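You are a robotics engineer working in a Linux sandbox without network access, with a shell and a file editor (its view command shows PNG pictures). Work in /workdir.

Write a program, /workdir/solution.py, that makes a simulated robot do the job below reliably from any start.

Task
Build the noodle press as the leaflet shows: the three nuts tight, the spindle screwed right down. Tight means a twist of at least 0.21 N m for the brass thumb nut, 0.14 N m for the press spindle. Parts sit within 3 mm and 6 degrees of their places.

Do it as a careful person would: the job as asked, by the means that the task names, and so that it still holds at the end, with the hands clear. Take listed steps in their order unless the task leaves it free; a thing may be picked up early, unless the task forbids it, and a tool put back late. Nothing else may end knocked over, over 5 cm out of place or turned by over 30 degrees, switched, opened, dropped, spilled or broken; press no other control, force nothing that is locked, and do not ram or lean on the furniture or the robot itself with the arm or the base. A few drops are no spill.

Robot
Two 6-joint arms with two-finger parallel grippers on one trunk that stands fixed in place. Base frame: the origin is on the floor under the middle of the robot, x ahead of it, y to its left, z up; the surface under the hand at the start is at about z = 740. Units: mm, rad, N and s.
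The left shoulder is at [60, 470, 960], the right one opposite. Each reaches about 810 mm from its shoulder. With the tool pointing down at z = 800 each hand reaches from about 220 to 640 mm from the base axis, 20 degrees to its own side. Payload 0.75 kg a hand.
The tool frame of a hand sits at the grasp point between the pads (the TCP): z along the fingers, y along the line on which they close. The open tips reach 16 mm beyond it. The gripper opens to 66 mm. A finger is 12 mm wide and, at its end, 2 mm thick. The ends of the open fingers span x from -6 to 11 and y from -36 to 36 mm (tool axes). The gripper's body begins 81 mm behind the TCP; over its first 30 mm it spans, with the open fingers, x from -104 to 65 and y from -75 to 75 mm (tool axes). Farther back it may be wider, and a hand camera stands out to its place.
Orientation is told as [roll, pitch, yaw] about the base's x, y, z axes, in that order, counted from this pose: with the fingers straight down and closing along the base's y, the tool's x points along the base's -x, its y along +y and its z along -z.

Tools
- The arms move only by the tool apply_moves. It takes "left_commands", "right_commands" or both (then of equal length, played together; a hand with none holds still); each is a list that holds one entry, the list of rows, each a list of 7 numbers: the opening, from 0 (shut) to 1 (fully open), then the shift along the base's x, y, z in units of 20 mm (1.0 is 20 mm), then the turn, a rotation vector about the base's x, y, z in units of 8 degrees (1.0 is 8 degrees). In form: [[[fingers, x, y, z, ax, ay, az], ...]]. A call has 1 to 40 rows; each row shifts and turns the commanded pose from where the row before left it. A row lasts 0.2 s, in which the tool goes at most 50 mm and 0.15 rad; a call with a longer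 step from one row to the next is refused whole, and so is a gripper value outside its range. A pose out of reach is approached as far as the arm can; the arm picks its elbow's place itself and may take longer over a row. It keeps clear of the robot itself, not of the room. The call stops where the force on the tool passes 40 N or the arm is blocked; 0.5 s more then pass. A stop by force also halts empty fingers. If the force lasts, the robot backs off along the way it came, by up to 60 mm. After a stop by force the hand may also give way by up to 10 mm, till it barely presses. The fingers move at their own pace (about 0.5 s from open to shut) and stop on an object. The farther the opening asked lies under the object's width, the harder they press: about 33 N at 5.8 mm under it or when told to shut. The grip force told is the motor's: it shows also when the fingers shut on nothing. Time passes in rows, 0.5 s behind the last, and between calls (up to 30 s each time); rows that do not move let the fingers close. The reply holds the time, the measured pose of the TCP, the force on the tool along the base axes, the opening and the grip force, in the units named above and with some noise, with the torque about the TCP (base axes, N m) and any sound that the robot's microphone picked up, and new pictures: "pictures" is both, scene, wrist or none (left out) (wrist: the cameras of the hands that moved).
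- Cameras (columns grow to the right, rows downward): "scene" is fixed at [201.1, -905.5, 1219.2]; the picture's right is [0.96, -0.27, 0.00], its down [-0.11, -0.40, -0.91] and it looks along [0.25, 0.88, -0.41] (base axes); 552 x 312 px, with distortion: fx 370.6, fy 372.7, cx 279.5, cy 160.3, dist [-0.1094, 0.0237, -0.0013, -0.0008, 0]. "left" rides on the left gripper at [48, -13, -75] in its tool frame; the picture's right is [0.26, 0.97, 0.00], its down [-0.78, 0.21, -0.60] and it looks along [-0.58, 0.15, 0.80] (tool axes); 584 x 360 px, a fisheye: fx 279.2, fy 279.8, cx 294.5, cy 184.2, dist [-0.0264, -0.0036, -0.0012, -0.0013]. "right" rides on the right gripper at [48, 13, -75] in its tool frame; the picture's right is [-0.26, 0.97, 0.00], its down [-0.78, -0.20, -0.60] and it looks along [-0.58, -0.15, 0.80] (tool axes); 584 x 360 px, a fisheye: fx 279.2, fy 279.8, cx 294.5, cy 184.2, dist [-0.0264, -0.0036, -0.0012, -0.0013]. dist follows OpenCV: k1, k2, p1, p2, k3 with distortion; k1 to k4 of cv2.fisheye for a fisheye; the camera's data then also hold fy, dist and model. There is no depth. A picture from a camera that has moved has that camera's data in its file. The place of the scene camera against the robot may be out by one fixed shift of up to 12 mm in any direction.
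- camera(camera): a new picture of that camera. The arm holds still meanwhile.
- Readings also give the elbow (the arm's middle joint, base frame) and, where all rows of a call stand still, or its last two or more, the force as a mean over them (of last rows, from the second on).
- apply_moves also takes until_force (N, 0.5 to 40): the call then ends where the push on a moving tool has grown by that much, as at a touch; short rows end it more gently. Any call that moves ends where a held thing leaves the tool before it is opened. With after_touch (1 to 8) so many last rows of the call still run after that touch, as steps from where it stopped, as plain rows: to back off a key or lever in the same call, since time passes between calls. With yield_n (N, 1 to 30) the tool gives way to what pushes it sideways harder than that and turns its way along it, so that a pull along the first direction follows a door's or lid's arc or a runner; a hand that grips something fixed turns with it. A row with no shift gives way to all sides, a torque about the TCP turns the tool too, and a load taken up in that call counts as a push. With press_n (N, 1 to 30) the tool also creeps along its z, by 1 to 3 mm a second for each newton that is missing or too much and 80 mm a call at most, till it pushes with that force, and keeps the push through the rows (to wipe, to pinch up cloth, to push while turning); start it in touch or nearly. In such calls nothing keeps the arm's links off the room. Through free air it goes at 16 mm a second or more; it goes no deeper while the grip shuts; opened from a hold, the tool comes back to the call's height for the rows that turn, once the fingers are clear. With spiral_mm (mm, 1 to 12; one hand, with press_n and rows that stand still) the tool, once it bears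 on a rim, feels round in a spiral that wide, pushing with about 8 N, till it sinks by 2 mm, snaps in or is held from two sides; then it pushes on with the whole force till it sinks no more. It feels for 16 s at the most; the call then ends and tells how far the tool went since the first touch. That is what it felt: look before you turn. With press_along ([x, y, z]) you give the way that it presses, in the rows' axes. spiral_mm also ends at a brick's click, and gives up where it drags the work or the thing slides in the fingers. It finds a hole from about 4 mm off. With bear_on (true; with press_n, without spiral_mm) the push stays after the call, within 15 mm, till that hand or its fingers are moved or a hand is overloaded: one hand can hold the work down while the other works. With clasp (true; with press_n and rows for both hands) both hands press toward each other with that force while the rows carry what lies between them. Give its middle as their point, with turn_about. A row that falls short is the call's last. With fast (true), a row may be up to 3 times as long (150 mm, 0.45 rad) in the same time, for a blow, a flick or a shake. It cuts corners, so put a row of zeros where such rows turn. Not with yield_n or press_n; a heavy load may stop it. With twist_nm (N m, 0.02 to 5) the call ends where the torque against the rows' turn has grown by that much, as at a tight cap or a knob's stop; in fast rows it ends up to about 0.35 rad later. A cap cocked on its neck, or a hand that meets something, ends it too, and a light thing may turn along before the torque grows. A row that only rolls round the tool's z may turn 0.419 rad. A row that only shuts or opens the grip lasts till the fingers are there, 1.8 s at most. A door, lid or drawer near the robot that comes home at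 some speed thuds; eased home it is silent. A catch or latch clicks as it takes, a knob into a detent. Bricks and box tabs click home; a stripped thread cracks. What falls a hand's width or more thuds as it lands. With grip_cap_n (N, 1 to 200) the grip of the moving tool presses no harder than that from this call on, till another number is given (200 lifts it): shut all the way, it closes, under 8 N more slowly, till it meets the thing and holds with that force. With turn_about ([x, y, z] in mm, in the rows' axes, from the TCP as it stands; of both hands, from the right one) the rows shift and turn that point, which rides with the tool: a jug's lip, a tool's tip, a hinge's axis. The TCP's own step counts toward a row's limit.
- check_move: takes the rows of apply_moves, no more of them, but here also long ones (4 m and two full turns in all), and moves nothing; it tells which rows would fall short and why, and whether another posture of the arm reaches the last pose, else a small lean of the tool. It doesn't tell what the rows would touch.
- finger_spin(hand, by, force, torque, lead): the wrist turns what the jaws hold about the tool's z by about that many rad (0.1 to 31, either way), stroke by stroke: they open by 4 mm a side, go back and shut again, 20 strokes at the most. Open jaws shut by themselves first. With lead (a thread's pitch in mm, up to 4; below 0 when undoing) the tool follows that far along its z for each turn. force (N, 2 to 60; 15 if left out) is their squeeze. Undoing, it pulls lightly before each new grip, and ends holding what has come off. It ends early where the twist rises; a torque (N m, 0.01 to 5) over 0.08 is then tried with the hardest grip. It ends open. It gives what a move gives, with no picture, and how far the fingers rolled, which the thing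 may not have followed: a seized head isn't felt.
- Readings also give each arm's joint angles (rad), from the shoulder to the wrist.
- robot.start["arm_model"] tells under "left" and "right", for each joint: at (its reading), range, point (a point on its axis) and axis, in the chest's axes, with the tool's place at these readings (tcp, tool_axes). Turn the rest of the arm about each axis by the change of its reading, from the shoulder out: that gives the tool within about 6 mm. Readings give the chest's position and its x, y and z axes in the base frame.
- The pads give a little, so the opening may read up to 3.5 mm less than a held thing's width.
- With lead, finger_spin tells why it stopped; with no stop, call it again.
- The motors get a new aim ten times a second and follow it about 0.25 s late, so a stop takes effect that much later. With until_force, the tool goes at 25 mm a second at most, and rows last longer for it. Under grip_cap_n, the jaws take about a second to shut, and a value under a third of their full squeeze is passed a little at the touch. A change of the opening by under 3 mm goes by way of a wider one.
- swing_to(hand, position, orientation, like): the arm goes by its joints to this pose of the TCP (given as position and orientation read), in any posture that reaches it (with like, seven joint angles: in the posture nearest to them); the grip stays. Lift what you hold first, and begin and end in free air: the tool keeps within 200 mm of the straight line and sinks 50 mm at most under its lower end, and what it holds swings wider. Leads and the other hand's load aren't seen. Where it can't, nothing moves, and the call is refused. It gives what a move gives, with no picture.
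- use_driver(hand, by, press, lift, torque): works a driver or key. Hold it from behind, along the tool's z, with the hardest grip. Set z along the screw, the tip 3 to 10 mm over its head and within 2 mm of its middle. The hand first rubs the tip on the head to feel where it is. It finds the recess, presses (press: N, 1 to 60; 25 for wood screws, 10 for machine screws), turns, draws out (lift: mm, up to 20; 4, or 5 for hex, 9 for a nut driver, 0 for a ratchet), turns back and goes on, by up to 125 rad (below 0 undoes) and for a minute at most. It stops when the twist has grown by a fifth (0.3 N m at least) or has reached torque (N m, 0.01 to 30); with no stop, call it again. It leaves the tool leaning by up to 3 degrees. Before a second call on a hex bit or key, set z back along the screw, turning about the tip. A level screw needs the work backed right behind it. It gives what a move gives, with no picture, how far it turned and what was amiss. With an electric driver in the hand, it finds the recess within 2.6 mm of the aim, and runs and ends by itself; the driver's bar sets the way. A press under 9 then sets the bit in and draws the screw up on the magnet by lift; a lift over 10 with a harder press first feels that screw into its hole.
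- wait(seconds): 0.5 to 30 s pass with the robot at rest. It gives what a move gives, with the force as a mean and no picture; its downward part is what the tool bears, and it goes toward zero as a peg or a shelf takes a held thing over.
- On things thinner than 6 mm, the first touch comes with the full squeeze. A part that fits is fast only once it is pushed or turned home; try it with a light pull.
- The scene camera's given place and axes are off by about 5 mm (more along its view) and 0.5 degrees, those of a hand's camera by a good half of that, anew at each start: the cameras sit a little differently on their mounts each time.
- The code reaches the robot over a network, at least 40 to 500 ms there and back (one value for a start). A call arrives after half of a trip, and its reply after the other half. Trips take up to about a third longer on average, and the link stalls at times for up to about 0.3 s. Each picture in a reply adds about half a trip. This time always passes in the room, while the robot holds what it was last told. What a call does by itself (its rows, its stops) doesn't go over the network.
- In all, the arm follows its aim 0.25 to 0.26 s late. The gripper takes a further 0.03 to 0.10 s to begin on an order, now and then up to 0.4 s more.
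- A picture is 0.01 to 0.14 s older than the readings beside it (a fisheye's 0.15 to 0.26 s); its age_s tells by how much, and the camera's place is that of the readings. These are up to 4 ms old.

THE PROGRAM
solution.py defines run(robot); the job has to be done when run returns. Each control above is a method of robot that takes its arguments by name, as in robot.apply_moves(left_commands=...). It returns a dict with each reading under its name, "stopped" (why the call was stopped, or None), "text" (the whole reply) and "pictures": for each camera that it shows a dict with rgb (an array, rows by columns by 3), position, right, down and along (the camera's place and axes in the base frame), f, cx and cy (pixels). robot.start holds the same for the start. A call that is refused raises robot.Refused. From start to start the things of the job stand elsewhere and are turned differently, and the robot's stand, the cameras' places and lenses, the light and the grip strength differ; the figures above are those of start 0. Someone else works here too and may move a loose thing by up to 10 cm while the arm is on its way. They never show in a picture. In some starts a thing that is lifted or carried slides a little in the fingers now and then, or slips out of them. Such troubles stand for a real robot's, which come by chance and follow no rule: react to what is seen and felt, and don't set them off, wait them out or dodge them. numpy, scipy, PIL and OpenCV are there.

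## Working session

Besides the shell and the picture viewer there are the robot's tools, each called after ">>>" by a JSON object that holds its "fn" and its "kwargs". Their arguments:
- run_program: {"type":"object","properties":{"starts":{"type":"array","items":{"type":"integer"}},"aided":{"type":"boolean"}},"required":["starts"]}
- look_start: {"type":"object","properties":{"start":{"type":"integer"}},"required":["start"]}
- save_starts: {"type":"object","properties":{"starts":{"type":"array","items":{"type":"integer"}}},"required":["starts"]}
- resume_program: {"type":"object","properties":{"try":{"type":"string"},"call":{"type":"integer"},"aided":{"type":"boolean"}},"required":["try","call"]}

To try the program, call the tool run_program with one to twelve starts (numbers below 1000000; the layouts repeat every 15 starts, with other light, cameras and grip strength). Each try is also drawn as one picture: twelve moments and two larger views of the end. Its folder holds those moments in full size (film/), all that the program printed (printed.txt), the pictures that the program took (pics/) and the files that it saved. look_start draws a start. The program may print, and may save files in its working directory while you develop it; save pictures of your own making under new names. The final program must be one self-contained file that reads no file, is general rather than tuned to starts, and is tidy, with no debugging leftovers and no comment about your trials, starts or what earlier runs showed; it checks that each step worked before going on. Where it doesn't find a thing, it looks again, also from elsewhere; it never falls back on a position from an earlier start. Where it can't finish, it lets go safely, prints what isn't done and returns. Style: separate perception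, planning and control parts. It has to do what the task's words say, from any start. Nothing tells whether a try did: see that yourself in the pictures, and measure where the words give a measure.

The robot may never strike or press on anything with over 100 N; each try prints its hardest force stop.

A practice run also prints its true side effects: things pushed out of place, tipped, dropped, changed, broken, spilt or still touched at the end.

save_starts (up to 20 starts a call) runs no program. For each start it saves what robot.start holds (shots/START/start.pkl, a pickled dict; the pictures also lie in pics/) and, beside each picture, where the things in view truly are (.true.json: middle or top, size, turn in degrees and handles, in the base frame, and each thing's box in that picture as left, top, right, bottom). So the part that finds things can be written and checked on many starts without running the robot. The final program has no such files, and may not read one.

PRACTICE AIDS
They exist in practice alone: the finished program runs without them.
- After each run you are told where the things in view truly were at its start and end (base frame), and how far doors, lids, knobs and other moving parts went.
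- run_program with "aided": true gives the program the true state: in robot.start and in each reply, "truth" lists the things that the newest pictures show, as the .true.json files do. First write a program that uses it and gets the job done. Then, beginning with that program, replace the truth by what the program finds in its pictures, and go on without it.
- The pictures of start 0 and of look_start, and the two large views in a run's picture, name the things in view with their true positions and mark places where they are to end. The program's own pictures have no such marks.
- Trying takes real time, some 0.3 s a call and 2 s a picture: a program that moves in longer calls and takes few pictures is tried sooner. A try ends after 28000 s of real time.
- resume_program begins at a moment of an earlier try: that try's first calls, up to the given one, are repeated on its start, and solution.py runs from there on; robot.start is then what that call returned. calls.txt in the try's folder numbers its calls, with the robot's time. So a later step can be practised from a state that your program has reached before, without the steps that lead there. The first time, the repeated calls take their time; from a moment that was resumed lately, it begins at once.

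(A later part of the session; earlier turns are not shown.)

```bash
cd /workdir && ls -la . src dev tools runs && wc -l src/*.py && cat src/00_head.py src/10_geometry.py src/20_models.py
```

```text
.:
total 56
drwxr-xr-x 10 agent agent  4096 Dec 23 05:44 .
drwxr-xr-x 22 root  root   4096 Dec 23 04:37 ..
drwxr-xr-x  2 agent agent  4096 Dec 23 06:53 dev
drwxr-xr-x  2 agent agent  4096 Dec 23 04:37 pics
drwxr-xr-x 46 agent agent  4096 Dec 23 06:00 runs
drwxr-xr-x 17 agent agent  4096 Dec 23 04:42 shots
-rw-r--r--  1 agent agent 14942 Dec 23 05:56 solution.py
drwxr-xr-x  2 agent agent  4096 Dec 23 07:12 src
drwxr-xr-x  3 agent agent  4096 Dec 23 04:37 start0
drwxr-xr-x  2 agent agent  4096 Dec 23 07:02 tools
drwxr-xr-x  2 agent agent  4096 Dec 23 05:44 view

dev:
total 32
drwxr-xr-x  2 agent agent 4096 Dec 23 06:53 .
drwxr-xr-x 10 agent agent 4096 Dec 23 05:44 ..
-rw-r--r--  1 agent agent 3424 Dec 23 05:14 arm0.py
-rw-r--r--  1 agent agent 5712 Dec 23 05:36 arm1.py
-rw-r--r--  1 agent agent 2091 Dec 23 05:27 cal.py
-rw-r--r--  1 agent agent  824 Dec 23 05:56 log.py
-rw-r--r--  1 agent agent  752 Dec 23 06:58 state.py

runs:
total 184
drwxr-xr-x 46 agent agent 4096 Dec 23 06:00 .
drwxr-xr-x 10 agent agent 4096 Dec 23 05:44 ..
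drwxr-xr-x  3 agent agent 4096 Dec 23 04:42 002_start1
drwxr-xr-x  4 agent agent 4096 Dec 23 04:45 003_start0
drwxr-xr-x  4 agent agent 4096 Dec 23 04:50 004_start0
drwxr-xr-x  4 agent agent 4096 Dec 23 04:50 004_start15
drwxr-xr-x  4 agent agent 4096 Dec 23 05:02 005_start13
drwxr-xr-x  4 agent agent 4096 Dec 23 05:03 005_start19
drwxr-xr-x  4 agent agent 4096 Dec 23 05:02 005_start2
drwxr-xr-x  4 agent agent 4096 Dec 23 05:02 005_start3
drwxr-xr-x  4 agent agent 4096 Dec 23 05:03 005_start7
drwxr-xr-x  4 agent agent 4096 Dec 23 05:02 005_start8
drwxr-xr-x  4 agent agent 4096 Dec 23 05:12 006_start2
drwxr-xr-x  4 agent agent 4096 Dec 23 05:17 007_start2
drwxr-xr-x  4 agent agent 4096 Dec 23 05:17 007_start3
drwxr-xr-x  4 agent agent 4096 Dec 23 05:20 008_start2
drwxr-xr-x  4 agent agent 4096 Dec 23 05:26 009_start2
drwxr-xr-x  4 agent agent 4096 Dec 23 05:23 009_start3
drwxr-xr-x  4 agent agent 4096 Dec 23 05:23 009_start7
drwxr-xr-x  4 agent agent 4096 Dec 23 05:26 009_start8
drwxr-xr-x  4 agent agent 4096 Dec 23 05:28 010_start3
drwxr-xr-x  4 agent agent 4096 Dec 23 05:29 010_start7
drwxr-xr-x  4 agent agent 4096 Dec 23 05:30 010_start8
drwxr-xr-x  4 agent agent 4096 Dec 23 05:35 011_start2
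drwxr-xr-x  4 agent agent 4096 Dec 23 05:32 011_start3
drwxr-xr-x  4 agent agent 4096 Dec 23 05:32 011_start7
drwxr-xr-x  4 agent agent 4096 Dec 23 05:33 011_start8
drwxr-xr-x  4 agent agent 4096 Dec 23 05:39 012_start2
drwxr-xr-x  4 agent agent 4096 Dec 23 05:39 012_start3
drwxr-xr-x  4 agent agent 4096 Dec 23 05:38 012_start7
drwxr-xr-x  4 agent agent 4096 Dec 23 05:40 012_start8
drwxr-xr-x  4 agent agent 4096 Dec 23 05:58 013_start30
drwxr-xr-x  4 agent agent 4096 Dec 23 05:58 013_start31
drwxr-xr-x  4 agent agent 4096 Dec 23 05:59 013_start32
drwxr-xr-x  4 agent agent 4096 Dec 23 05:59 013_start33
drwxr-xr-x  4 agent agent 4096 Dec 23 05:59 013_start34
drwxr-xr-x  4 agent agent 4096 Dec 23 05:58 013_start35
drwxr-xr-x  4 agent agent 4096 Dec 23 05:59 013_start36
drwxr-xr-x  4 agent agent 4096 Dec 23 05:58 013_start37
drwxr-xr-x  4 agent agent 4096 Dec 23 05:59 013_start38
drwxr-xr-x  4 agent agent 4096 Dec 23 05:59 013_start39
drwxr-xr-x  4 agent agent 4096 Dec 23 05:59 013_start40
drwxr-xr-x  4 agent agent 4096 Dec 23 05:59 013_start41
drwxr-xr-x  4 agent agent 4096 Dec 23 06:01 014_start42
drwxr-xr-x  4 agent agent 4096 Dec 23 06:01 014_start43
drwxr-xr-x  4 agent agent 4096 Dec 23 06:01 014_start44

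src:
total 132
drwxr-xr-x  2 agent agent  4096 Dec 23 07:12 .
drwxr-xr-x 10 agent agent  4096 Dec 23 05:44 ..
-rw-r--r--  1 agent agent   397 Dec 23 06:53 00_head.py
-rw-r--r--  1 agent agent  7737 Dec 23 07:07 10_geometry.py
-rw-r--r--  1 agent agent 10849 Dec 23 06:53 20_models.py
-rw-r--r--  1 agent agent 11839 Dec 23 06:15 30_view.py
-rw-r--r--  1 agent agent  1196 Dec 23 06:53 31_sweep.py
-rw-r--r--  1 agent agent  7562 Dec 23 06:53 32_ground.py
-rw-r--r--  1 agent agent  8086 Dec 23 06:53 34_parts.py
-rw-r--r--  1 agent agent  7463 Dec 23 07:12 36_scene.py
-rw-r--r--  1 agent agent 21033 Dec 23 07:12 40_planning.py
-rw-r--r--  1 agent agent  4700 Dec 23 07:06 42_drag.py
-rw-r--r--  1 agent agent  7490 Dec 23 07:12 50_control.py
-rw-r--r--  1 agent agent 18858 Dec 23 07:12 60_job.py

tools:
total 56
drwxr-xr-x  2 agent agent 4096 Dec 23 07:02 .
drwxr-xr-x 10 agent agent 4096 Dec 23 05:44 ..
-rw-r--r--  1 agent agent 3672 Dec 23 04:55 ba.py
-rw-r--r--  1 agent agent 3062 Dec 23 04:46 base.py
-rw-r--r--  1 agent agent 3374 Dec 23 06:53 dev.py
-rw-r--r--  1 agent agent 2890 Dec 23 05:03 errfit.py
-rw-r--r--  1 agent agent  653 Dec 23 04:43 lay.py
-rw-r--r--  1 agent agent  825 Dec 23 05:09 lay2.py
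-rw-r--r--  1 agent agent  731 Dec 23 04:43 mont.py
-rw-r--r--  1 agent agent 2034 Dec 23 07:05 plansim.py
-rw-r--r--  1 agent agent 7755 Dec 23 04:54 shapes.py
-rw-r--r--  1 agent agent 2207 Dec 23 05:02 truecam.py
-rw-r--r--  1 agent agent 1934 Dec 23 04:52 vis.py
    19 src/00_head.py
   214 src/10_geometry.py
   195 src/20_models.py
   226 src/30_view.py
    24 src/31_sweep.py
   141 src/32_ground.py
   159 src/34_parts.py
   144 src/36_scene.py
   398 src/40_planning.py
    87 src/42_drag.py
   169 src/50_control.py
   388 src/60_job.py
  2164 total
"""Builds the noodle press: perception, planning and control, then the job itself."""

import collections
import functools
import itertools
import math

import cv2
import numpy as np
from scipy.spatial import ConvexHull, cKDTree
from scipy.spatial.transform import Rotation

cv2.setNumThreads(1)


class Setback(Exception):
    """A step did not work out; the job looks again and tries anew."""


# ======================================================================================
# Geometry: poses are 4 x 4 matrices, twists are (rotation vector, shift); mm and rad
# ======================================================================================

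X, Y, Z = np.eye(3)
TURN = 2 * np.pi


def unit(v):
    v = np.asarray(v, float)
    return v / (np.linalg.norm(v, axis=-1, keepdims=True) + 1e-12)


def length(v):
    return np.linalg.norm(v, axis=-1)


def heading(v):
    return math.atan2(v[1], v[0])


def wrapped(angle, period=TURN):
    return (angle + period / 2) % period - period / 2


def rot_x(a):
    c, s = math.cos(a), math.sin(a)
    return np.array([[1, 0, 0], [0, c, -s], [0, s, c]])


def rot_y(a):
    c, s = math.cos(a), math.sin(a)
    return np.array([[c, 0, s], [0, 1, 0], [-s, 0, c]])


def rot_z(a):
    c, s = math.cos(a), math.sin(a)
    return np.array([[c, -s, 0], [s, c, 0], [0, 0, 1]])


def rotation(vector):
    return cv2.Rodrigues(np.array(vector, float))[0]


def rotation_vector(R):
    return Rotation.from_matrix(R).as_rotvec()


def swing(a, b):
    """The shortest rotation that takes direction a to direction b."""
    axis = np.cross(a, b)
    angle = math.atan2(length(axis), np.dot(a, b))
    return rotation(angle * unit(axis if length(axis) > 1e-9 else np.cross(a, [0.6, 0.8, 0.1])))


def pose(R=np.eye(3), p=(0, 0, 0)):
    T = np.eye(4)
    T[:3, :3], T[:3, 3] = R, p
    return T


def inverse(T):
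    return pose(T[:3, :3].T, -T[:3, 3] @ T[:3, :3])


def carried(T, points):
    return points @ T[:3, :3].T + T[:3, 3]


def shifted(T, shift):
    return pose(T[:3, :3], T[:3, 3] + shift)


def nudged(T, twist):
    """T turned about its own origin and shifted, both along the outer axes."""
    return pose(rotation(twist[:3]) @ T[:3, :3], T[:3, 3] + twist[3:])


def twist_between(A, B):
    """The twist for which nudged(A, twist) is B."""
    return np.r_[rotation_vector(B[:3, :3] @ A[:3, :3].T), B[:3, 3] - A[:3, 3]]


def tilt_of(T):
    return math.acos(min(1.0, max(-1.0, T[2, 2])))


def circle(count, phase=0.5):
    a = (np.arange(count) + phase) * TURN / count
    return np.stack([np.cos(a), np.sin(a), 0 * a], 1)


def grid(*axes):
    return np.stack(np.meshgrid(*axes, indexing="ij"), -1).reshape(-1, len(axes)).astype(float)


def span(reach, step):
    """Steps to either side of zero."""
    count = int(reach / step + 1e-6)
    return np.arange(-count, count + 1) * step


# ======================================================================================
# The robot: arm kinematics and the shape of a hand
# ======================================================================================

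HANDS = ("left", "right")
SIDE = {"left": 1, "right": -1}
SHOULDER = {hand: np.array([60.0, 470.0 * SIDE[hand], 960.0]) for hand in HANDS}
UPPER_ARM, ELBOW_BEND = math.hypot(300, 60), math.atan2(60, 300)
FOREARM, HAND_LENGTH = 300.0, 199.7
WORKING_RANGE = np.array([[-2.0, -1.6, 0.56, -2.8, 0.28, -2.8], [2.0, 1.18, 2.9, 2.8, 2.0, 2.8]])
TOOL_DOWN = np.diag([-1.0, 1.0, -1.0])
FULL_OPENING = 66.0


def forward(hand, q):
    """Elbow, wrist and tool pose at the joint angles q."""
    s = -SIDE[hand]
    waist = rot_z(s * q[0])
    elbow = SHOULDER[hand] + waist @ rot_y(q[1] + ELBOW_BEND)[:, 2] * UPPER_ARM
    fore = waist @ rot_y(q[1] + q[2])
    wrist = elbow + fore[:, 2] * FOREARM
    R = fore @ rot_z(s * q[3]) @ rot_y(q[4]) @ rot_z(s * q[5])
    return elbow, wrist, pose(R, wrist + R[:, 2] * HAND_LENGTH)


def backward(hand, T):
    """Joint angles for a tool pose with the elbow up, or None if it lies out of reach."""
    s = -SIDE[hand]
    w = T[:3, 3] - T[:3, 2] * HAND_LENGTH - SHOULDER[hand]
    d = math.sqrt(w @ w)
    if not 50 < d < UPPER_ARM + FOREARM - 0.01:
        return None
    q0, slope = heading(w), math.atan2(math.hypot(w[0], w[1]), w[2])
    q1 = slope - math.acos((UPPER_ARM ** 2 + d * d - FOREARM ** 2) / (2 * UPPER_ARM * d)) - ELBOW_BEND
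    q2 = slope + math.acos((FOREARM ** 2 + d * d - UPPER_ARM ** 2) / (2 * FOREARM * d)) - q1
    M = (rot_z(q0) @ rot_y(q1 + q2)).T @ T[:3, :3]
    return np.array([s * q0, q1, q2, s * heading(M[:, 2]), tilt_of(M), s * math.atan2(M[2, 1], -M[2, 0])])


def outward(hand, p, lean=0.0, roll=0.0):
    """Tool pose at p with the fingers leaning away from the shoulder."""
    return pose(rot_z(heading(p - SHOULDER[hand])) @ rot_y(np.pi - lean) @ rot_z(roll), p)


def pose_reading(reply, hand):
    R = Rotation.from_euler("xyz", reply[hand + "_orientation"]).as_matrix() @ TOOL_DOWN
    return pose(R, reply[hand + "_position"])


def sharpened(hand, q, tool):
    """Coarsely read joint angles, sharpened by the finer reading of the tool's pose."""
    weight = np.repeat([1 / 0.001, 1 / 0.2], 3)
    here = forward(hand, q)[2]
    J = np.stack([twist_between(here, forward(hand, q + d)[2]) for d in np.eye(6) * 1e-4], 1) * weight[:, None] / 1e-4
    return q + np.linalg.solve(J.T @ J + np.eye(6) / 0.003 ** 2, J.T @ (twist_between(here, tool) * weight))


def joint_reading(reply, hand):
    return sharpened(hand, np.delete(np.array(reply[hand + "_joint angles"], float), 2), pose_reading(reply, hand))


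def camera_pose(picture):
    u, _, vt = np.linalg.svd(np.array([picture["right"], picture["down"], picture["along"]], float).T)
    return pose(u @ vt, picture["position"])


class Calibration:
    """What lies between an arm's readings and the true places of its tool and camera.

    The values are six joint offsets, a shift of the shoulder and a twist of the camera on its mount.
    """

    def __init__(self, hand, start):
        self.hand, self.picture = hand, start["pictures"][hand]
        self.values, self.expected = np.zeros(15), np.zeros(15)
        self.spread = np.r_[np.radians([1.2, 0.4, 0.4, 3, 2.2, 3]), 7, 5, 4, np.radians([0.3] * 3), 2.5, 2.5, 2.5]
        self.told_mount = inverse(pose_reading(start, hand)) @ camera_pose(self.picture)

    def tool(self, q, values=None):
        values = self.values if values is None else values
        return shifted(forward(self.hand, q + values[:6])[2], values[6:9])

    def joints(self, T):
        q = backward(self.hand, shifted(T, -self.values[6:9]))
        return None if q is None else q - self.values[:6]

    def mount(self, values=None):
        return nudged(self.told_mount, (self.values if values is None else values)[9:])

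    def camera_slopes(self, q):
        """How the camera's pose changes with each of the values."""
        here = self.tool(q) @ self.mount()
        moved = [self.values + step for step in np.diag(self.spread * 0.01)]
        return np.stack([twist_between(here, self.tool(q, v) @ self.mount(v)) for v in moved], 1) / (self.spread * 0.01)


FINGER_TIP = 16.0
FINGER_CORNERS = {"toe": (8.33, 0.43, 16.38), "heel": (-1.37, -0.1, 14.44), "back": (-27.66, 7.23, -58), "knee": (19.83, 27.61, -43)}
FINGER_EDGES = [("toe", "heel", 0.25, 0.75, 3), ("heel", "back", 0.04, 0.75, 24), ("toe", "knee", 0.06, 0.6, 20)]
FINGER_PIECES = [
    np.array([*FINGER_CORNERS.values(), (19.8, 5.5, -43), (-26, 30, -58), (23, 5.5, -58), (23, 30, -58)]),
    np.array([(19 + 8.5 * c, t, -49 + 8.5 * s) for c, s, _ in circle(8) for t in (5.5, 29)]),
    grid([-30, 23], [8, 35], [-85, -58]),
]
HAND_PIECES = [grid(*sides) for sides in (
    ([-38, 28], [-80, 80], [-105, -73]), ([35, 62], [-24, 24], [-98, -74]), ([-118, -75], [-26, 26], [-145, -98]),
    ([-75, -40], [-15, 15], [-140, -118]), ([-40, 20], [-35, 35], [-170, -100]), ([-45, 45], [-45, 45], [-245, -170]))]


def on_fingers(points, width):
    """Points given as (x, distance from the pad, z) on either finger, in the tool's frame."""
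    return [(points + [0, width / 2, 0]) * [1, side, 1] for side in (1, -1)]


# ======================================================================================
# The things of the job: their shapes, and where they are
# ======================================================================================

TABLE_Z, BOARD_Z = 740.0, 750.0
INSET, OUTSET = 0.2, 0.05
OUTWARDS = np.vstack([circle(12) + 2 * Z, circle(12) - 2 * Z])


def cone_span(start, way, radii, z, near, far):
    """The stretch of each ray, within near and far, that lies inside a cone about the z axis."""
    flare = (radii[1] - radii[0]) / (z[1] - z[0])
    radius, growth = radii[0] + flare * (start[:, 2] - z[0]), flare * way[:, 2]
    a = way[:, 0] ** 2 + way[:, 1] ** 2 - growth ** 2 + 1e-12
    b = start[:, 0] * way[:, 0] + start[:, 1] * way[:, 1] - radius * growth
    square = b * b - a * (start[:, 0] ** 2 + start[:, 1] ** 2 - radius ** 2)
    root = np.sqrt(np.maximum(square, 0))
    first, second = (-b - root) / a, (-b + root) / a
    enter = np.where((a > 0) | (growth > 0), first, -np.inf)
    leave = np.where((a > 0) | (growth <= 0), second, np.inf)
    return np.maximum(enter, near), np.where(square < 0, -np.inf, np.minimum(leave, far))


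def steps_between(a, b, spacing, least=1):
    count = max(least, int(round(float(length(np.atleast_1d(np.subtract(b, a)))) / spacing)))
    return a + np.multiply.outer((np.arange(count) + 0.5) / count, np.subtract(b, a))


def ring(radius, z, spacing):
    return circle(max(8, int(TURN * radius / spacing))) * radius + [0, 0, z]


class Tube:
    """A cylinder or cone about its own z axis, with a bore that ends at `floor`."""

    def __init__(self, radius, z, bore=0.0, floor=None, at=np.eye(4), ends=(0, 1)):
        self.radii, self.bores, self.z = np.ones(2) * radius, np.ones(2) * bore, z
        self.bore_z = (z[0] if floor is None else floor, z[1])
        self.at, self.back, self.ends = at, inverse(at), ends

    def edges(self, eye, spacing):
        eye = carried(self.back, eye)
        rims = [(r[i], z[i]) for r, z in ((self.radii, self.z), (self.bores, self.bore_z)) for i in self.ends if r[i]]
        points = [ring(r, z, spacing) for r, z in rims]
        tangents = [p[:, [1, 0, 2]] * [-1 / r, 1 / r, 0] for p, (r, _) in zip(points, rims)]
        height = self.z[1] - self.z[0]
        cosine = (self.radii[0] + (self.radii[1] - self.radii[0]) / height * (eye[2] - self.z[0])) / (length(eye[:2]) + 1e-9)
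        if abs(cosine) < 1:
            along = max(spacing, spacing * length(eye) / (length(eye[:2]) + 1e-9))
            for side in (1, -1) if height > along / 2 else ():
                angle = heading(eye) + side * math.acos(cosine)
                low, high = (np.array([r * math.cos(angle), r * math.sin(angle), z]) for r, z in zip(self.radii, self.z))
                points.append(steps_between(low, high, along))
                tangents.append(np.tile(unit(high - low), (len(points[-1]), 1)))
        return carried(self.at, np.vstack(points + [np.zeros((0, 3))])), np.vstack(tangents + [np.zeros((0, 3))]) @ self.at[:3, :3].T

    def hides(self, points, eye):
        start = carried(self.back, points)
        way = carried(self.back, eye) - start
        low, high = ((z - start[:, 2]) / (way[:, 2] + 1e-12) for z in (self.z[0] - OUTSET, self.z[1] + OUTSET))
        near, far = np.maximum(np.minimum(low, high), 0), np.minimum(np.maximum(low, high), 1)
        near, far = cone_span(start, way, self.radii - INSET, self.z, near, far)
        if not self.bores[1]:
            return far > near
        enter, leave = cone_span(start, way, self.bores + INSET, self.bore_z, near, far)
        return (far > near) & ((enter > near) | (leave < far))

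    def skin(self, spacing):
        walls = [(self.radii, self.z)] + [(self.bores, self.bore_z)] * int(self.bores[1] > 10)
        rings = [rz for r, z in walls for rz in np.linspace((r[0], z[0]), (r[1], z[1]), 2 + int((z[1] - z[0]) / spacing))]
        faces = [(self.bores[0] * (self.bore_z[0] == self.z[0]), self.radii[0], self.z[0] - 0.1), (self.bores[1], self.radii[1], self.z[1] + 0.1)]
        rings += [(r, z) for inner, outer, z in faces for r in steps_between(inner, outer, spacing)]
        return carried(self.at, np.vstack([ring(r, z, spacing) for r, z in rings]))


class Block:
    """A box; its edges count only along the given axes."""

    def __init__(self, low, high, at=np.eye(4), axes=(0,)):
        self.low, self.high = np.array(low, float), np.array(high, float)
        self.at, self.back, self.axes = at, inverse(at), axes

    def edges(self, eye, spacing):
        corners = grid(*zip(self.low, self.high))
        lines = [(c, axis) for axis in self.axes for c in corners if c[axis] == self.low[axis]]
        points = [steps_between(c, c + np.eye(3)[axis] * (self.high - self.low), spacing) for c, axis in lines]
        tangents = [np.tile(self.at[:3, axis], (len(p), 1)) for p, (_, axis) in zip(points, lines)]
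        return carried(self.at, np.vstack(points)), np.vstack(tangents)

    def hides(self, points, eye):
        start = carried(self.back, points)
        way = carried(self.back, eye) - start + 1e-12
        margin = np.array([INSET, INSET, -OUTSET])
        a, b = (self.low + margin - start) / way, (self.high - margin - start) / way
        return np.minimum(np.maximum(a, b).min(1), 1) > np.maximum(np.minimum(a, b).max(1), 0)

    def skin(self, spacing):
        low, high = self.low - 0.1 * Z, self.high + 0.1 * Z
        points = grid(*(np.linspace(a, b, 2 + int((b - a) / spacing)) for a, b in zip(low, high)))
        return carried(self.at, points[((points == low) | (points == high)).any(1)])


class Kind:
    """A sort of thing: its solids about the middle of its underside, and its symmetry.

    `spokes` tells how often it repeats about its axis (0: it is round), `either_way` that both ends are alike,
    and `rests` at which tilts (degrees) it can lie on a table.
    """

    def __init__(self, name, solids, colour, count=1, spokes=0, either_way=False, rests=(0,), grain=3.5):
        self.name, self.solids, self.colour, self.count, self.rests = name, solids, colour, count, rests
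        self.spokes, self.either_way = spokes, either_way
        skins = [solid.skin(grain) for solid in solids]
        self.skin, self.pieces = np.vstack(skins), [skin[np.unique((skin @ OUTWARDS.T).argmax(0))] for skin in skins]
        self.hull = self.skin[ConvexHull(self.skin).vertices]
        self.height, self.radius = self.skin[:, 2].max() - 0.1, length(self.skin[:, :2]).max()
        self.middle = Z * self.height / 2
        self.reach = length(self.skin - self.middle).max()

    def edges(self, eye, spacing):
        points, tangents = zip(*(solid.edges(eye, spacing) for solid in self.solids))
        return np.vstack(points), np.vstack(tangents)

    def hides(self, points, eye):
        return np.any([solid.hides(points, eye) for solid in self.solids], 0)


ROD_CIRCLE, ROD_TOP, FOOT_RADIUS, FOOT_HEIGHT = 70.5, 149.0, 95.0, 13.0
SPOKES = [pose(rot_z(a)) for a in np.radians([90, 210, 330])]
RODS = [spoke @ pose(p=X * ROD_CIRCLE) for spoke in SPOKES]

FOOT = Kind("press foot", [Tube(FOOT_RADIUS, (0, FOOT_HEIGHT)), Tube(38.2, (FOOT_HEIGHT + 0.1, 15), 35.7, ends=(1,))]
            + [Tube(3.95, (FOOT_HEIGHT + 0.1, 143.5), at=rod) for rod in RODS]
            + [Tube(3.2, (143.6, ROD_TOP), at=rod, ends=(1,)) for rod in RODS], "dark", spokes=3, grain=5)
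DISH = Kind("catch dish", [Tube((33.6, 44.7), (0, 23), (33, 42.1), floor=2)], "mirror", rests=(0, 180))
LONG_SLEEVE = Kind("long steel sleeve", [Tube(9, (0, 60), 4.55)], "mirror", 3, either_way=True, rests=(0, 90))
HOLDER = Kind("red cup holder", [Tube(39, (0, 8), 29.5)] + [Tube(12.8, (0, 8), 4.6, at=rod) for rod in RODS]
              + [Block((36, -8.7, 0), (63, 8.7, 8), spoke) for spoke in SPOKES], "red", spokes=3, either_way=True)
CUP = Kind("brass cup", [Tube(27.4, (0, 50), 25, floor=3), Tube(33, (28, 32), 27.3)], "brass", rests=(0, 79, 107, 180))
PISTON = Kind("piston", [Tube(24, (0, 12)), Tube(8, (12.1, 62))], "mirror", rests=(0, 108))
SHORT_SLEEVE = Kind("short black sleeve", [Tube(9, (0, 45), 4.55)], "dark", 3, either_way=True, rests=(0, 90))
BRIDGE = Kind("blue bridge", [Tube(15, (0, 24), 6.3)] + [Tube(13, (0, 9), 4.4, at=rod) for rod in RODS]
              + [Block((11, -8.8, 0), (63, 8.8, 9), spoke) for spoke in SPOKES], "blue", spokes=3, rests=(0, 180))
NUT = Kind("brass thumb nut", [Tube(14.1, (0, 15), 3.7)], "brass", 3, either_way=True, rests=(0, 90))
SPINDLE = Kind("press spindle", [Tube(4.7, (0, 15), ends=(0,)), Tube(5.8, (15, 27.3), ends=()), Tube(10.2, (27.3, 64)),
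                                 Tube(6.2, (-50, 50), at=pose(rot_x(np.pi / 2), Z * 54.3))], "mirror", spokes=2, rests=(0, 86))
PARTS = [DISH, LONG_SLEEVE, HOLDER, CUP, PISTON, SHORT_SLEEVE, BRIDGE, NUT, SPINDLE]

BOARD_HALF = np.array([165.0, 140.0])
BOARD = Kind("parts board", [Block((*-BOARD_HALF, 0), (*BOARD_HALF, BOARD_Z - TABLE_Z), axes=(0, 1))], "wood", spokes=2, grain=30)
PEGS = Kind("pegs", [Tube(3, (10, 22), at=pose(p=p)) for p in grid([-55, -120], [-20, 40, 100], [0])], "wood")
STAND = Kind("spindle stand", [Tube(12, (10, 32), 5.5, at=pose(p=(85, 95, 0)))], "wood")
LEAFLET = Kind("leaflet", [Block((0, -210, -1), (297, 210, 0), pose(rot_y(-1.085)), axes=(0, 1))], "paper", grain=12)
LEAFLET.pieces = [np.vstack([LEAFLET.skin[::7], grid([0, 140], np.linspace(-210, 210, 9), [0])])]
ROBOT_STAND = Kind("robot's stand", [Block((120, -560, 790), (165, 560, 840))]
                   + [Tube(90, (840, 930), at=pose(p=SHOULDER[hand] * [1, 1, 0])) for hand in HANDS], "dark", grain=15)

FLAT = np.array([1e-4, 1e-4, 0.05, 2.0, 2.0, 0.05])


class Thing:
    """One thing, with its pose. Riders are the parts that have been mounted on it."""

    def __init__(self, kind, T, spread=FLAT):
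        self.kind, self.T, self.riders = kind, T, []
        self.expect(spread)

    def expect(self, spread, frame=None):
        """Takes the pose as right within the spread, a twist about the frame's origin in the frame's axes."""
        frame = pose(p=self.T[:3, 3]) if frame is None else frame
        lever = np.block([[np.eye(3), np.zeros((3, 3))], [np.cross(np.eye(3), frame[:3, 3] - self.T[:3, 3]).T, np.eye(3)]])
        self.expected, self.firmness = self.T, np.kron(np.eye(2), frame[:3, :3].T) @ lever / np.array(spread)[:, None]

    def move_to(self, T):
        for rider in self.riders:
            rider.T = T @ inverse(self.T) @ rider.T
        self.T = T

    @property
    def group(self):
        return [self] + self.riders

    @property
    def middle(self):
        return carried(self.T, self.kind.middle)

    @property
    def skin(self):
        return carried(self.T, self.kind.skin)

    def hides(self, points, eye):
        back = inverse(self.T)
        return self.kind.hides(carried(back, points), carried(back, eye))
```

```bash
cd /workdir && cat src/30_view.py src/31_sweep.py src/32_ground.py
```

```text
# ======================================================================================
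# Perception: pictures, and fitting shapes to their edges
# ======================================================================================

def sampled(image, pixels, border=cv2.BORDER_CONSTANT):
    """The image's values at an array of (column, row) pairs."""
    flat = np.asarray(pixels, np.float32).reshape(-1, 2)
    padded = np.resize(flat, (len(flat) // 1024 + 1, 1024, 2)) if len(flat) > 1024 else np.resize(flat, (1, len(flat) + 1, 2))
    values = cv2.remap(image, padded, None, cv2.INTER_LINEAR, borderMode=border)
    return values.reshape(-1, *image.shape[2:])[:len(flat)].reshape(np.shape(pixels)[:-1] + image.shape[2:])


def blurred(image, sigma):
    return cv2.GaussianBlur(image, (0, 0), sigma)


def ramp(values, zero, one):
    return np.clip((values - zero) / (one - zero), 0, 1)


class View:
    """A picture from a hand's camera. Its twist is the part of its pose that the calibration does not explain."""

    SPREAD = np.array([0.003, 0.003, 0.003, 0.9, 0.9, 0.9])

    def __init__(self, picture, calibration, q, width):
        self.rgb = np.asarray(picture["rgb"])
        self.focus, self.centre = np.array([picture["f"], picture["fy"]]), np.array([picture["cx"], picture["cy"]])
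        self.distortion = np.array(picture["dist"])
        self.calibration, self.width = calibration, width
        self.q = sharpened(calibration.hand, q, camera_pose(picture) @ inverse(calibration.told_mount))
        self.twist = np.zeros(6)
        self.place()

    def place(self):
        self.pose = nudged(self.calibration.tool(self.q) @ self.calibration.mount(), self.twist)
        self.eye = self.pose[:3, 3]

    @property
    def tool(self):
        return self.pose @ inverse(self.calibration.mount())

    def project(self, points, camera=None):
        camera = self.pose if camera is None else camera
        local = (points - camera[:3, 3]) @ camera[:3, :3]
        radius = np.hypot(local[..., 0], local[..., 1]) + 1e-9
        angle = np.arctan2(radius, local[..., 2])
        square, k = np.minimum(angle, 1.4) ** 2, self.distortion
        bent = angle * (1 + square * (k[0] + square * (k[1] + square * (k[2] + square * k[3]))))
        return local[..., :2] * (bent / radius)[..., None] * self.focus + self.centre

    def slopes(self, points, camera=None):
        """The points' pixels, and how these move per mm along each axis."""
        pixels = self.project(points + np.vstack([np.zeros(3), np.eye(3) * 0.01])[:, None], camera)
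        return pixels[0], np.moveaxis(pixels[1:] - pixels[0], 0, -1) / 0.01

    def clear(self):
        """255 where the picture shows the room, 0 on the fingers and beyond the lens's circle."""
        rows, columns = self.rgb.shape[:2]
        mask = np.zeros((rows, columns), np.uint8)
        cv2.circle(mask, (columns // 2, rows // 2), int(0.485 * columns), 255, -1)
        for piece in FINGER_PIECES:
            for corners in on_fingers(piece, self.width):
                points = np.linspace(corners[:, None], corners[None], 7).reshape(-1, 3)
                cv2.fillConvexPoly(mask, cv2.convexHull(self.project(points, self.calibration.mount()).astype(np.int32)), 0)
        return cv2.erode(mask, np.ones((5, 5), np.uint8), borderValue=0)

    def shows(self, pixels):
        return sampled(self.clear, pixels) == 255

    def white(self):
        """The brightness of well-lit ground."""
        return max(40.0, float(np.percentile(self.rgb[..., 1][self.clear > 0], 80)))

    def smooth(self):
        return blurred(self.rgb.astype(np.float32), 0.6)

    def grain(self):
        """The edges in the picture: their direction as a doubled angle, at a length that saturates with contrast."""
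        image = blurred(np.sqrt(self.rgb.astype(np.float32) / self.white + 0.04), 0.9)
        gx, gy = (cv2.Sobel(image, -1, *order) / 8 for order in ((1, 0), (0, 1)))
        xx, yy, xy = (gx * gx).sum(2), (gy * gy).sum(2), (gx * gy).sum(2)
        field = np.stack([xx - yy, 2 * xy], -1) / (xx + yy + 0.022 ** 2)[..., None]
        return field * (self.clear > 0)[..., None]

    def unhidden(self, points, blockers):
        """Which of the points are in the picture, with none of the blockers before them."""
        seen = self.shows(self.project(points))
        rays = unit(points - self.eye)
        for blocker in blockers:
            offset = blocker.middle - self.eye
            near = seen & (offset @ offset - (rays @ offset) ** 2 < blocker.kind.reach ** 2)
            if near.any():
                seen[near] = ~blocker.hides(points[near], self.eye)
        return seen

    def edges(self, thing, blockers=(), spacing=5.0):
        """Points on the edges of a thing and its riders that the picture should show, with their tangents."""
        points, tangents = [], []
        for part in thing.group:
            step = spacing * length(part.middle - self.eye) / self.focus[0]
            p, t = part.kind.edges(carried(inverse(part.T), self.eye), step * (2.5 if part.kind is BOARD else 1))
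            points.append(carried(part.T, p))
            tangents.append(t @ part.T[:3, :3].T)
        points, tangents = np.vstack(points), np.vstack(tangents)
        seen = self.unhidden(points, {*thing.group, *blockers})
        return points[seen], tangents[seen]


def edge_normals(slopes, tangents):
    along = unit(np.einsum("nij,nj->ni", slopes, tangents))
    return np.stack([-along[:, 1], along[:, 0]], 1)


def profiles(image, pixels, normals, offsets):
    """The image across each edge point, averaged a little along the edge."""
    line = pixels[:, None] + normals[:, None] * offsets[:, None]
    along = (normals[:, ::-1] * [1, -1])[:, None]
    return sampled(image, np.stack([line - 1.2 * along, line, line + 1.2 * along]), cv2.BORDER_REPLICATE).mean(0)


def nearest_edges(image, pixels, normals, sigma, faint):
    """How far along its normal each point lies from the likeliest edge near it, and how clear that edge is."""
    offsets = span(max(2, 2.5 * sigma) + 1, 0.5)
    values = profiles(image, pixels, normals, offsets)
    slope = length(values[:, 2:] - values[:, :-2])
    before, here, after = slope[:, :-2], slope[:, 1:-1], slope[:, 2:]
    merit = ((here >= after) & (here > before)) * here / (here + 4 * faint) * np.exp(-0.5 * (offsets[2:-2] / sigma) ** 2)
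    best = np.arange(len(pixels)), merit.argmax(1)
    fraction = (before[best] - after[best]) / np.minimum(before[best] - 2 * here[best] + after[best], -1e-6)
    clarity = (merit[best] > 0) * here[best] ** 2 / (here[best] ** 2 + (2 * faint) ** 2)
    return offsets[2:-2][best[1]] + np.clip(fraction / 4, -0.5, 0.5), clarity


def edge_gaps(view, thing, pixels, normals, sigma):
    return nearest_edges(view.smooth, pixels, normals, sigma, 0.02 * view.white)


def adjust(views, things, sigmas, blockers=(), cameras=True, calibrations=(), gaps=edge_gaps):
    """Moves the things, and if wished the cameras and calibrations, till the edges in the views agree with them.

    Each sigma gives one round, in which edges are sought about that many pixels off. Returns the share of each
    thing's edge points that met an edge, and their number.
    """
    blocks, size = {}, 0
    for owner in [*things, *(views if cameras else ()), *calibrations]:
        blocks[owner] = np.arange(size, size + (15 if owner in calibrations else 6))
        size += len(blocks[owner])
    levers = {view: view.calibration.camera_slopes(view.q) for view in views if view.calibration in blocks}
    for count, sigma in enumerate(sigmas):
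        if count % 3 == 0:
            edges = {(view, thing): (*view.edges(thing, blockers), inverse(thing.T)) for view in views for thing in things}
        H, b = np.zeros((size, size)), np.zeros(size)
        met = {thing: np.zeros(2) for thing in things}
        for (view, thing), (points, tangents, back) in edges.items():
            if len(points) < 4:
                continue
            moved = thing.T @ back
            points = carried(moved, points)
            pixels, slopes = view.slopes(points)
            normals = edge_normals(slopes, tangents @ moved[:3, :3].T)
            gap, clarity = gaps(view, thing, pixels, normals, sigma)
            met[thing] += (clarity * np.exp(-0.5 * (gap / 1.2) ** 2)).sum(), len(points)
            weight = clarity / (1 + (gap / (0.6 * sigma)) ** 2) / (0.4 + 0.2 * sigma) ** 2
            pull = np.einsum("ni,nij->nj", normals, slopes)
            columns = {thing: np.hstack([np.cross(points - thing.T[:3, 3], pull), pull])}
            if cameras:
                columns[view] = -np.hstack([np.cross(points - view.eye, pull), pull])
            if view in levers:
                columns[view.calibration] = columns[view] @ levers[view]
            A, index = np.hstack(list(columns.values())), np.concatenate([blocks[owner] for owner in columns])
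            H[np.ix_(index, index)] += A.T @ (A * weight[:, None])
            b[index] += A.T @ (weight * gap)
        for owner, index in blocks.items():
            if owner in things:
                firmness, off = owner.firmness, twist_between(owner.expected, owner.T)
            elif owner in calibrations:
                firmness, off = np.diag(1 / owner.spread), owner.values - owner.expected
            else:
                firmness, off = np.diag(1 / (View.SPREAD * max(1.0, sigma / 3))), owner.twist
            H[np.ix_(index, index)] += firmness.T @ firmness
            b[index] -= firmness.T @ firmness @ off
        step = np.linalg.solve(H, b)
        for thing in things:
            thing.move_to(nudged(thing.T, step[blocks[thing]]))
        for calibration in calibrations:
            calibration.values = calibration.values + step[blocks[calibration]]
        for view in views if cameras else ():
            view.twist = view.twist + step[blocks[view]]
            view.place()
    return {thing: (hits / (total + 8), total) for thing, (hits, total) in met.items()}


def calibrate_mount(views):
    """Finds how a camera sits on its hand from the outline of the open fingers."""
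    view, calibration = views[0], views[0].calibration
    brightest = blurred(np.sort([v.rgb for v in views], 0)[-2].astype(np.float32), 0.6)
    points, tangents = [], []
    for first, second, start, end, count in FINGER_EDGES:
        for a, b in on_fingers(np.array([FINGER_CORNERS[first], FINGER_CORNERS[second]]), view.width):
            points.append(a + np.linspace(start, end, count)[:, None] * (b - a))
            tangents.append(np.tile(unit(b - a), (count, 1)))
    points, tangents = np.vstack(points), np.vstack(tangents)
    fits, firmness = [], calibration.spread[9:] ** -2
    for shift in [np.zeros(3), *grid(*[(-3.5, 3.5)] * 3)]:
        twist = np.r_[0, 0, 0, shift]
        for sigma in (10, 8, 6, 4, 3, 2, 1.5, 1, 1):
            mount = nudged(calibration.told_mount, twist)
            pixels, slopes = view.slopes(points, mount)
            normals = edge_normals(slopes, tangents)
            gap, clarity = nearest_edges(brightest, pixels, normals, sigma, 8.0)
            weight = clarity / (1 + (gap / sigma) ** 2) / 0.5 ** 2
            pull = np.einsum("ni,nij->nj", normals, slopes)
            A = -np.hstack([np.cross(points - mount[:3, 3], pull), pull])
            twist = twist + np.linalg.solve(A.T @ (A * weight[:, None]) + np.diag(firmness), A.T @ (weight * gap) - firmness * twist)
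        fits.append((np.mean(clarity * np.exp(-gap ** 2)), twist))
    quality, twist = max(fits, key=lambda fit: fit[0])
    calibration.values[9:] = calibration.expected[9:] = twist
    calibration.spread[9:] = np.repeat([0.001, 0.15], 3)
    return quality


def sweep(views, thing, shifts, blockers=(), spacing=6.0):
    """How well the views' edges agree with the thing at each shift from its pose, from 0 to 1."""
    total, count = np.zeros(len(shifts)), 20
    for view in views:
        points, tangents = view.edges(thing, blockers, spacing)
        if len(points) > 3:
            pixels, slopes = view.slopes(points)
            nx, ny = edge_normals(slopes, tangents).T
            field = sampled(view.grain, pixels + (shifts @ slopes.reshape(-1, 3).T).reshape(len(shifts), -1, 2))
            total += field.reshape(len(shifts), -1) @ np.stack([nx * nx - ny * ny, 2 * nx * ny], 1).ravel()
            count += len(points)
    return total / count


def move_to_best(views, thing, poses, shifts, blockers=(), spacing=6.0, doubt=0.0):
    """Moves the thing to whichever of the poses, each tried at all shifts, fits best; doubt is taken off the scores."""
    scores = []
    for T in poses:
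        thing.move_to(T)
        scores.append(sweep(views, thing, shifts, blockers, spacing))
    which, shift = np.unravel_index(np.argmax(np.array(scores) - doubt), (len(poses), len(shifts)))
    thing.move_to(shifted(poses[which], shifts[shift]))


# ======================================================================================
# Perception: the foot and the boards, which also calibrate the arms
# ======================================================================================

WORK_LOW, WORK_HIGH = np.array([170.0, -700.0]), np.array([760.0, 580.0])
DISC = Kind("foot's disc", FOOT.solids[:1], "iron", grain=30)
WOOD_HUE = (0.37, 0.03)


class Plan:
    """A grid over the table, on which the views can be laid over each other."""

    def __init__(self, cell, low=WORK_LOW, high=WORK_HIGH):
        axes = [np.arange(a, b, cell) for a, b in zip(low, high)]
        self.cell, self.xy = cell, grid(*axes).reshape(len(axes[0]), len(axes[1]), 2)

    def at(self, z):
        return np.dstack([self.xy, np.full(self.xy.shape[:2], z)])

    def mosaic(self, views, images, z):
        """The mean of one image for each view at height z; near views count more."""
        points, total, weights = self.at(z), 0.0, 0.0
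        for view, image in zip(views, images):
            pixels = view.project(points)
            weight = view.shows(pixels) * np.minimum(1, 350 / length(points - view.eye)) ** 3
            total, weights = total + sampled(image, pixels) * weight, weights + weight
        return (total / (weights + 0.3)).astype(np.float32)

    def peak(self, values):
        return self.xy.reshape(-1, 2)[np.argmax(values)]


def hues(colours, view):
    """How warm, how greenish and how light each of a view's colours is."""
    red, green, blue = np.moveaxis(colours / view.white + 0.03, -1, 0)
    return np.stack([np.log(red / blue), np.log(green / np.sqrt(red * blue)), np.maximum(red, np.maximum(green, blue))], -1)


def on_boards(boards, points, margin=0.0):
    """Which of the points lie over a board that is widened by the margin."""
    local = [carried(inverse(board.T), points)[..., :2] for board in boards]
    return np.any([(abs(p) < BOARD_HALF + margin).all(-1) for p in local], 0)


def balance(views, boards=()):
    """Notes in each view the hue that bare table has there; without boards, one rough hue for all the views."""
    points, found = Plan(10, (250, -640), (640, 520)).at(TABLE_Z + 5).reshape(-1, 3), []
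    for view in views:
        pixels = view.project(points)
        values = hues(sampled(view.smooth, pixels), view)
        if boards:
            values[on_boards(boards, points), :2] -= WOOD_HUE
        found.append(values[view.shows(pixels) & (values[:, 2] > 0.65), :2])
    overall = np.percentile(np.vstack(found + [[(0.3, 0.06)]]), 50 if boards else 30, axis=0)
    for view, values in zip(views, found):
        view.table_hue = np.median(values, 0) if boards and len(values) > 40 else overall


def likeness(colours, view, material):
    """How much each of a view's colours looks like a material, from 0 to 1."""
    warm, greenish, light = np.moveaxis(hues(colours, view) - [*view.table_hue, 0], -1, 0)
    tests = {
        "iron": lambda: ramp(light, 0.78, 0.48),
        "dark": lambda: ramp(light, 0.62, 0.38),
        "wood": lambda: ramp(warm, 0.08, 0.35) * ramp(light, 0.4, 0.55),
        "red": lambda: ramp(greenish, -0.09, -0.24),
        "blue": lambda: ramp(warm, -0.35, -0.6),
        "brass": lambda: ramp(greenish, 0.09, 0.22),
        "paper": lambda: ramp(warm, -0.04, -0.14) * ramp(light, 0.38, 0.62),
        "mirror": lambda: np.ones_like(light),
    }
    return tests[material]().astype(np.float32)


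def outline_gaps(maps):
    """A measure for `adjust` that seeks the step into a region, which carries from far off."""

    def gaps(view, thing, pixels, normals, sigma):
        outwards = np.sign(((pixels - view.project(thing.middle)) * normals).sum(1))
        width = int(4 + sigma / 2)
        offsets = span(2.5 * sigma + width, 1.0)
        values = np.cumsum(profiles(maps[view, thing.kind], pixels, normals * outwards[:, None], offsets), 1)
        shown = np.cumsum(~view.shows(pixels[:, None] + (normals * outwards[:, None])[:, None] * offsets[:, None]), 1)
        step = (2 * values[:, width:-width] - values[:, :-2 * width] - values[:, 2 * width:]) / width
        step *= shown[:, 2 * width:] == shown[:, :-2 * width]
        best = (step * np.exp(-0.5 * (offsets[width:-width] / (1.5 * sigma)) ** 2)).argmax(1)
        return (offsets[width:-width][best] + 0.5) * outwards, ramp(step[np.arange(len(best)), best], 0.15, 0.5) * 0.3

    return gaps


def find_ground(views):
    """Finds the foot and the two boards, and calibrates the arms on them."""
    calibrations = list({view.calibration: None for view in views})
    for calibration in calibrations:
        balance([view for view in views if view.calibration is calibration])
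    maps = {(view, kind): likeness(view.smooth, view, kind.colour) for view in views for kind in (DISC, BOARD)}
    plan = Plan(5)
    dark, wood = (plan.mosaic(views, [maps[view, kind] for view in views], BOARD_Z) for kind in (DISC, BOARD))
    radius = length(grid(span(140, 5), span(140, 5))).reshape(57, 57)
    template = (radius < 80) / (radius < 80).sum() - (radius > 110) * (radius < 140) / ((radius > 110) * (radius < 140)).sum()
    centre = plan.peak(cv2.filter2D(dark, -1, template) * (plan.xy[..., 0] > 280) * (abs(plan.xy[..., 1]) < 400))
    loose = np.array([1e-4, 1e-4, 0.15, 40, 40, 0.05])
    disc = Thing(DISC, pose(p=(*centre, TABLE_Z)), loose)
    cover = cv2.boxFilter(wood, -1, tuple((BOARD_HALF[::-1] * 2 / plan.cell).astype(int).tolist()), borderType=cv2.BORDER_CONSTANT)
    boards = [Thing(BOARD, pose(p=(*plan.peak(cover * (side * (plan.xy[..., 1] - centre[1]) > 150)), TABLE_Z)), loose) for side in (1, -1)]
    adjust(views, [disc, *boards], (20, 20, 16, 12, 10, 8, 6, 5, 4, 3, 2), calibrations=calibrations, gaps=outline_gaps(maps))
    poses = [disc.T @ pose(rot_z(a)) for a in np.radians(np.arange(0, 120, 2.0))]
    foot = Thing(FOOT, disc.T)
    move_to_best(views, foot, poses, grid(span(1.5, 1.5), span(1.5, 1.5), [0]), spacing=14)
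    foot.expect(loose)
    adjust(views, [foot, *boards], (3, 2, 1.5, 1.2, 1, 1), calibrations=calibrations)
    balance(views, boards)
    return foot, boards


def find_table_edge(views):
    """The x at which the table begins."""
    plan = Plan(3, (110, -500), (340, 450))
    light = np.median(plan.mosaic(views, [ramp(hues(view.smooth, view)[..., 2], 0.4, 0.7) for view in views], TABLE_Z), 1)
    return plan.xy[np.max(np.flatnonzero(light < 0.5 * light[-10:].mean()), initial=0), 0, 0]


def find_leaflet(views, boards):
    """Finds the leaflet, which leans back behind the gap between the boards."""
    maps = {(view, LEAFLET): likeness(view.smooth, view, LEAFLET.colour) for view in views}
    between = np.mean([board.middle for board in boards], 0)
    plan = Plan(5, (between[0] + 120, between[1] - 300), (between[0] + 420, between[1] + 300))
    paper = plan.mosaic(views, [maps[view, LEAFLET] for view in views], BOARD_Z)
    step = np.outer(np.sign(span(30, 5)), np.ones(81))
    base = plan.peak(cv2.filter2D(paper, -1, step, borderType=cv2.BORDER_REPLICATE) * (abs(plan.xy[..., 1] - between[1]) < 100))
    fits = {}
    for start in [base, *(between[:2] + [ahead, 0] for ahead in (200, 240, 280))]:
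        leaflet = Thing(LEAFLET, pose(p=(*start, TABLE_Z)), [1e-4, 1e-4, 0.15, 30, 30, 0.05])
        adjust(views, [leaflet], (16, 12, 10, 8, 6, 4, 3, 2), cameras=False, gaps=outline_gaps(maps))
        fits[leaflet] = adjust(views, [leaflet], (3, 2, 1.5), cameras=False)[leaflet][0]
        if fits[leaflet] > 0.5:
            break
    return max(fits, key=fits.get)
```

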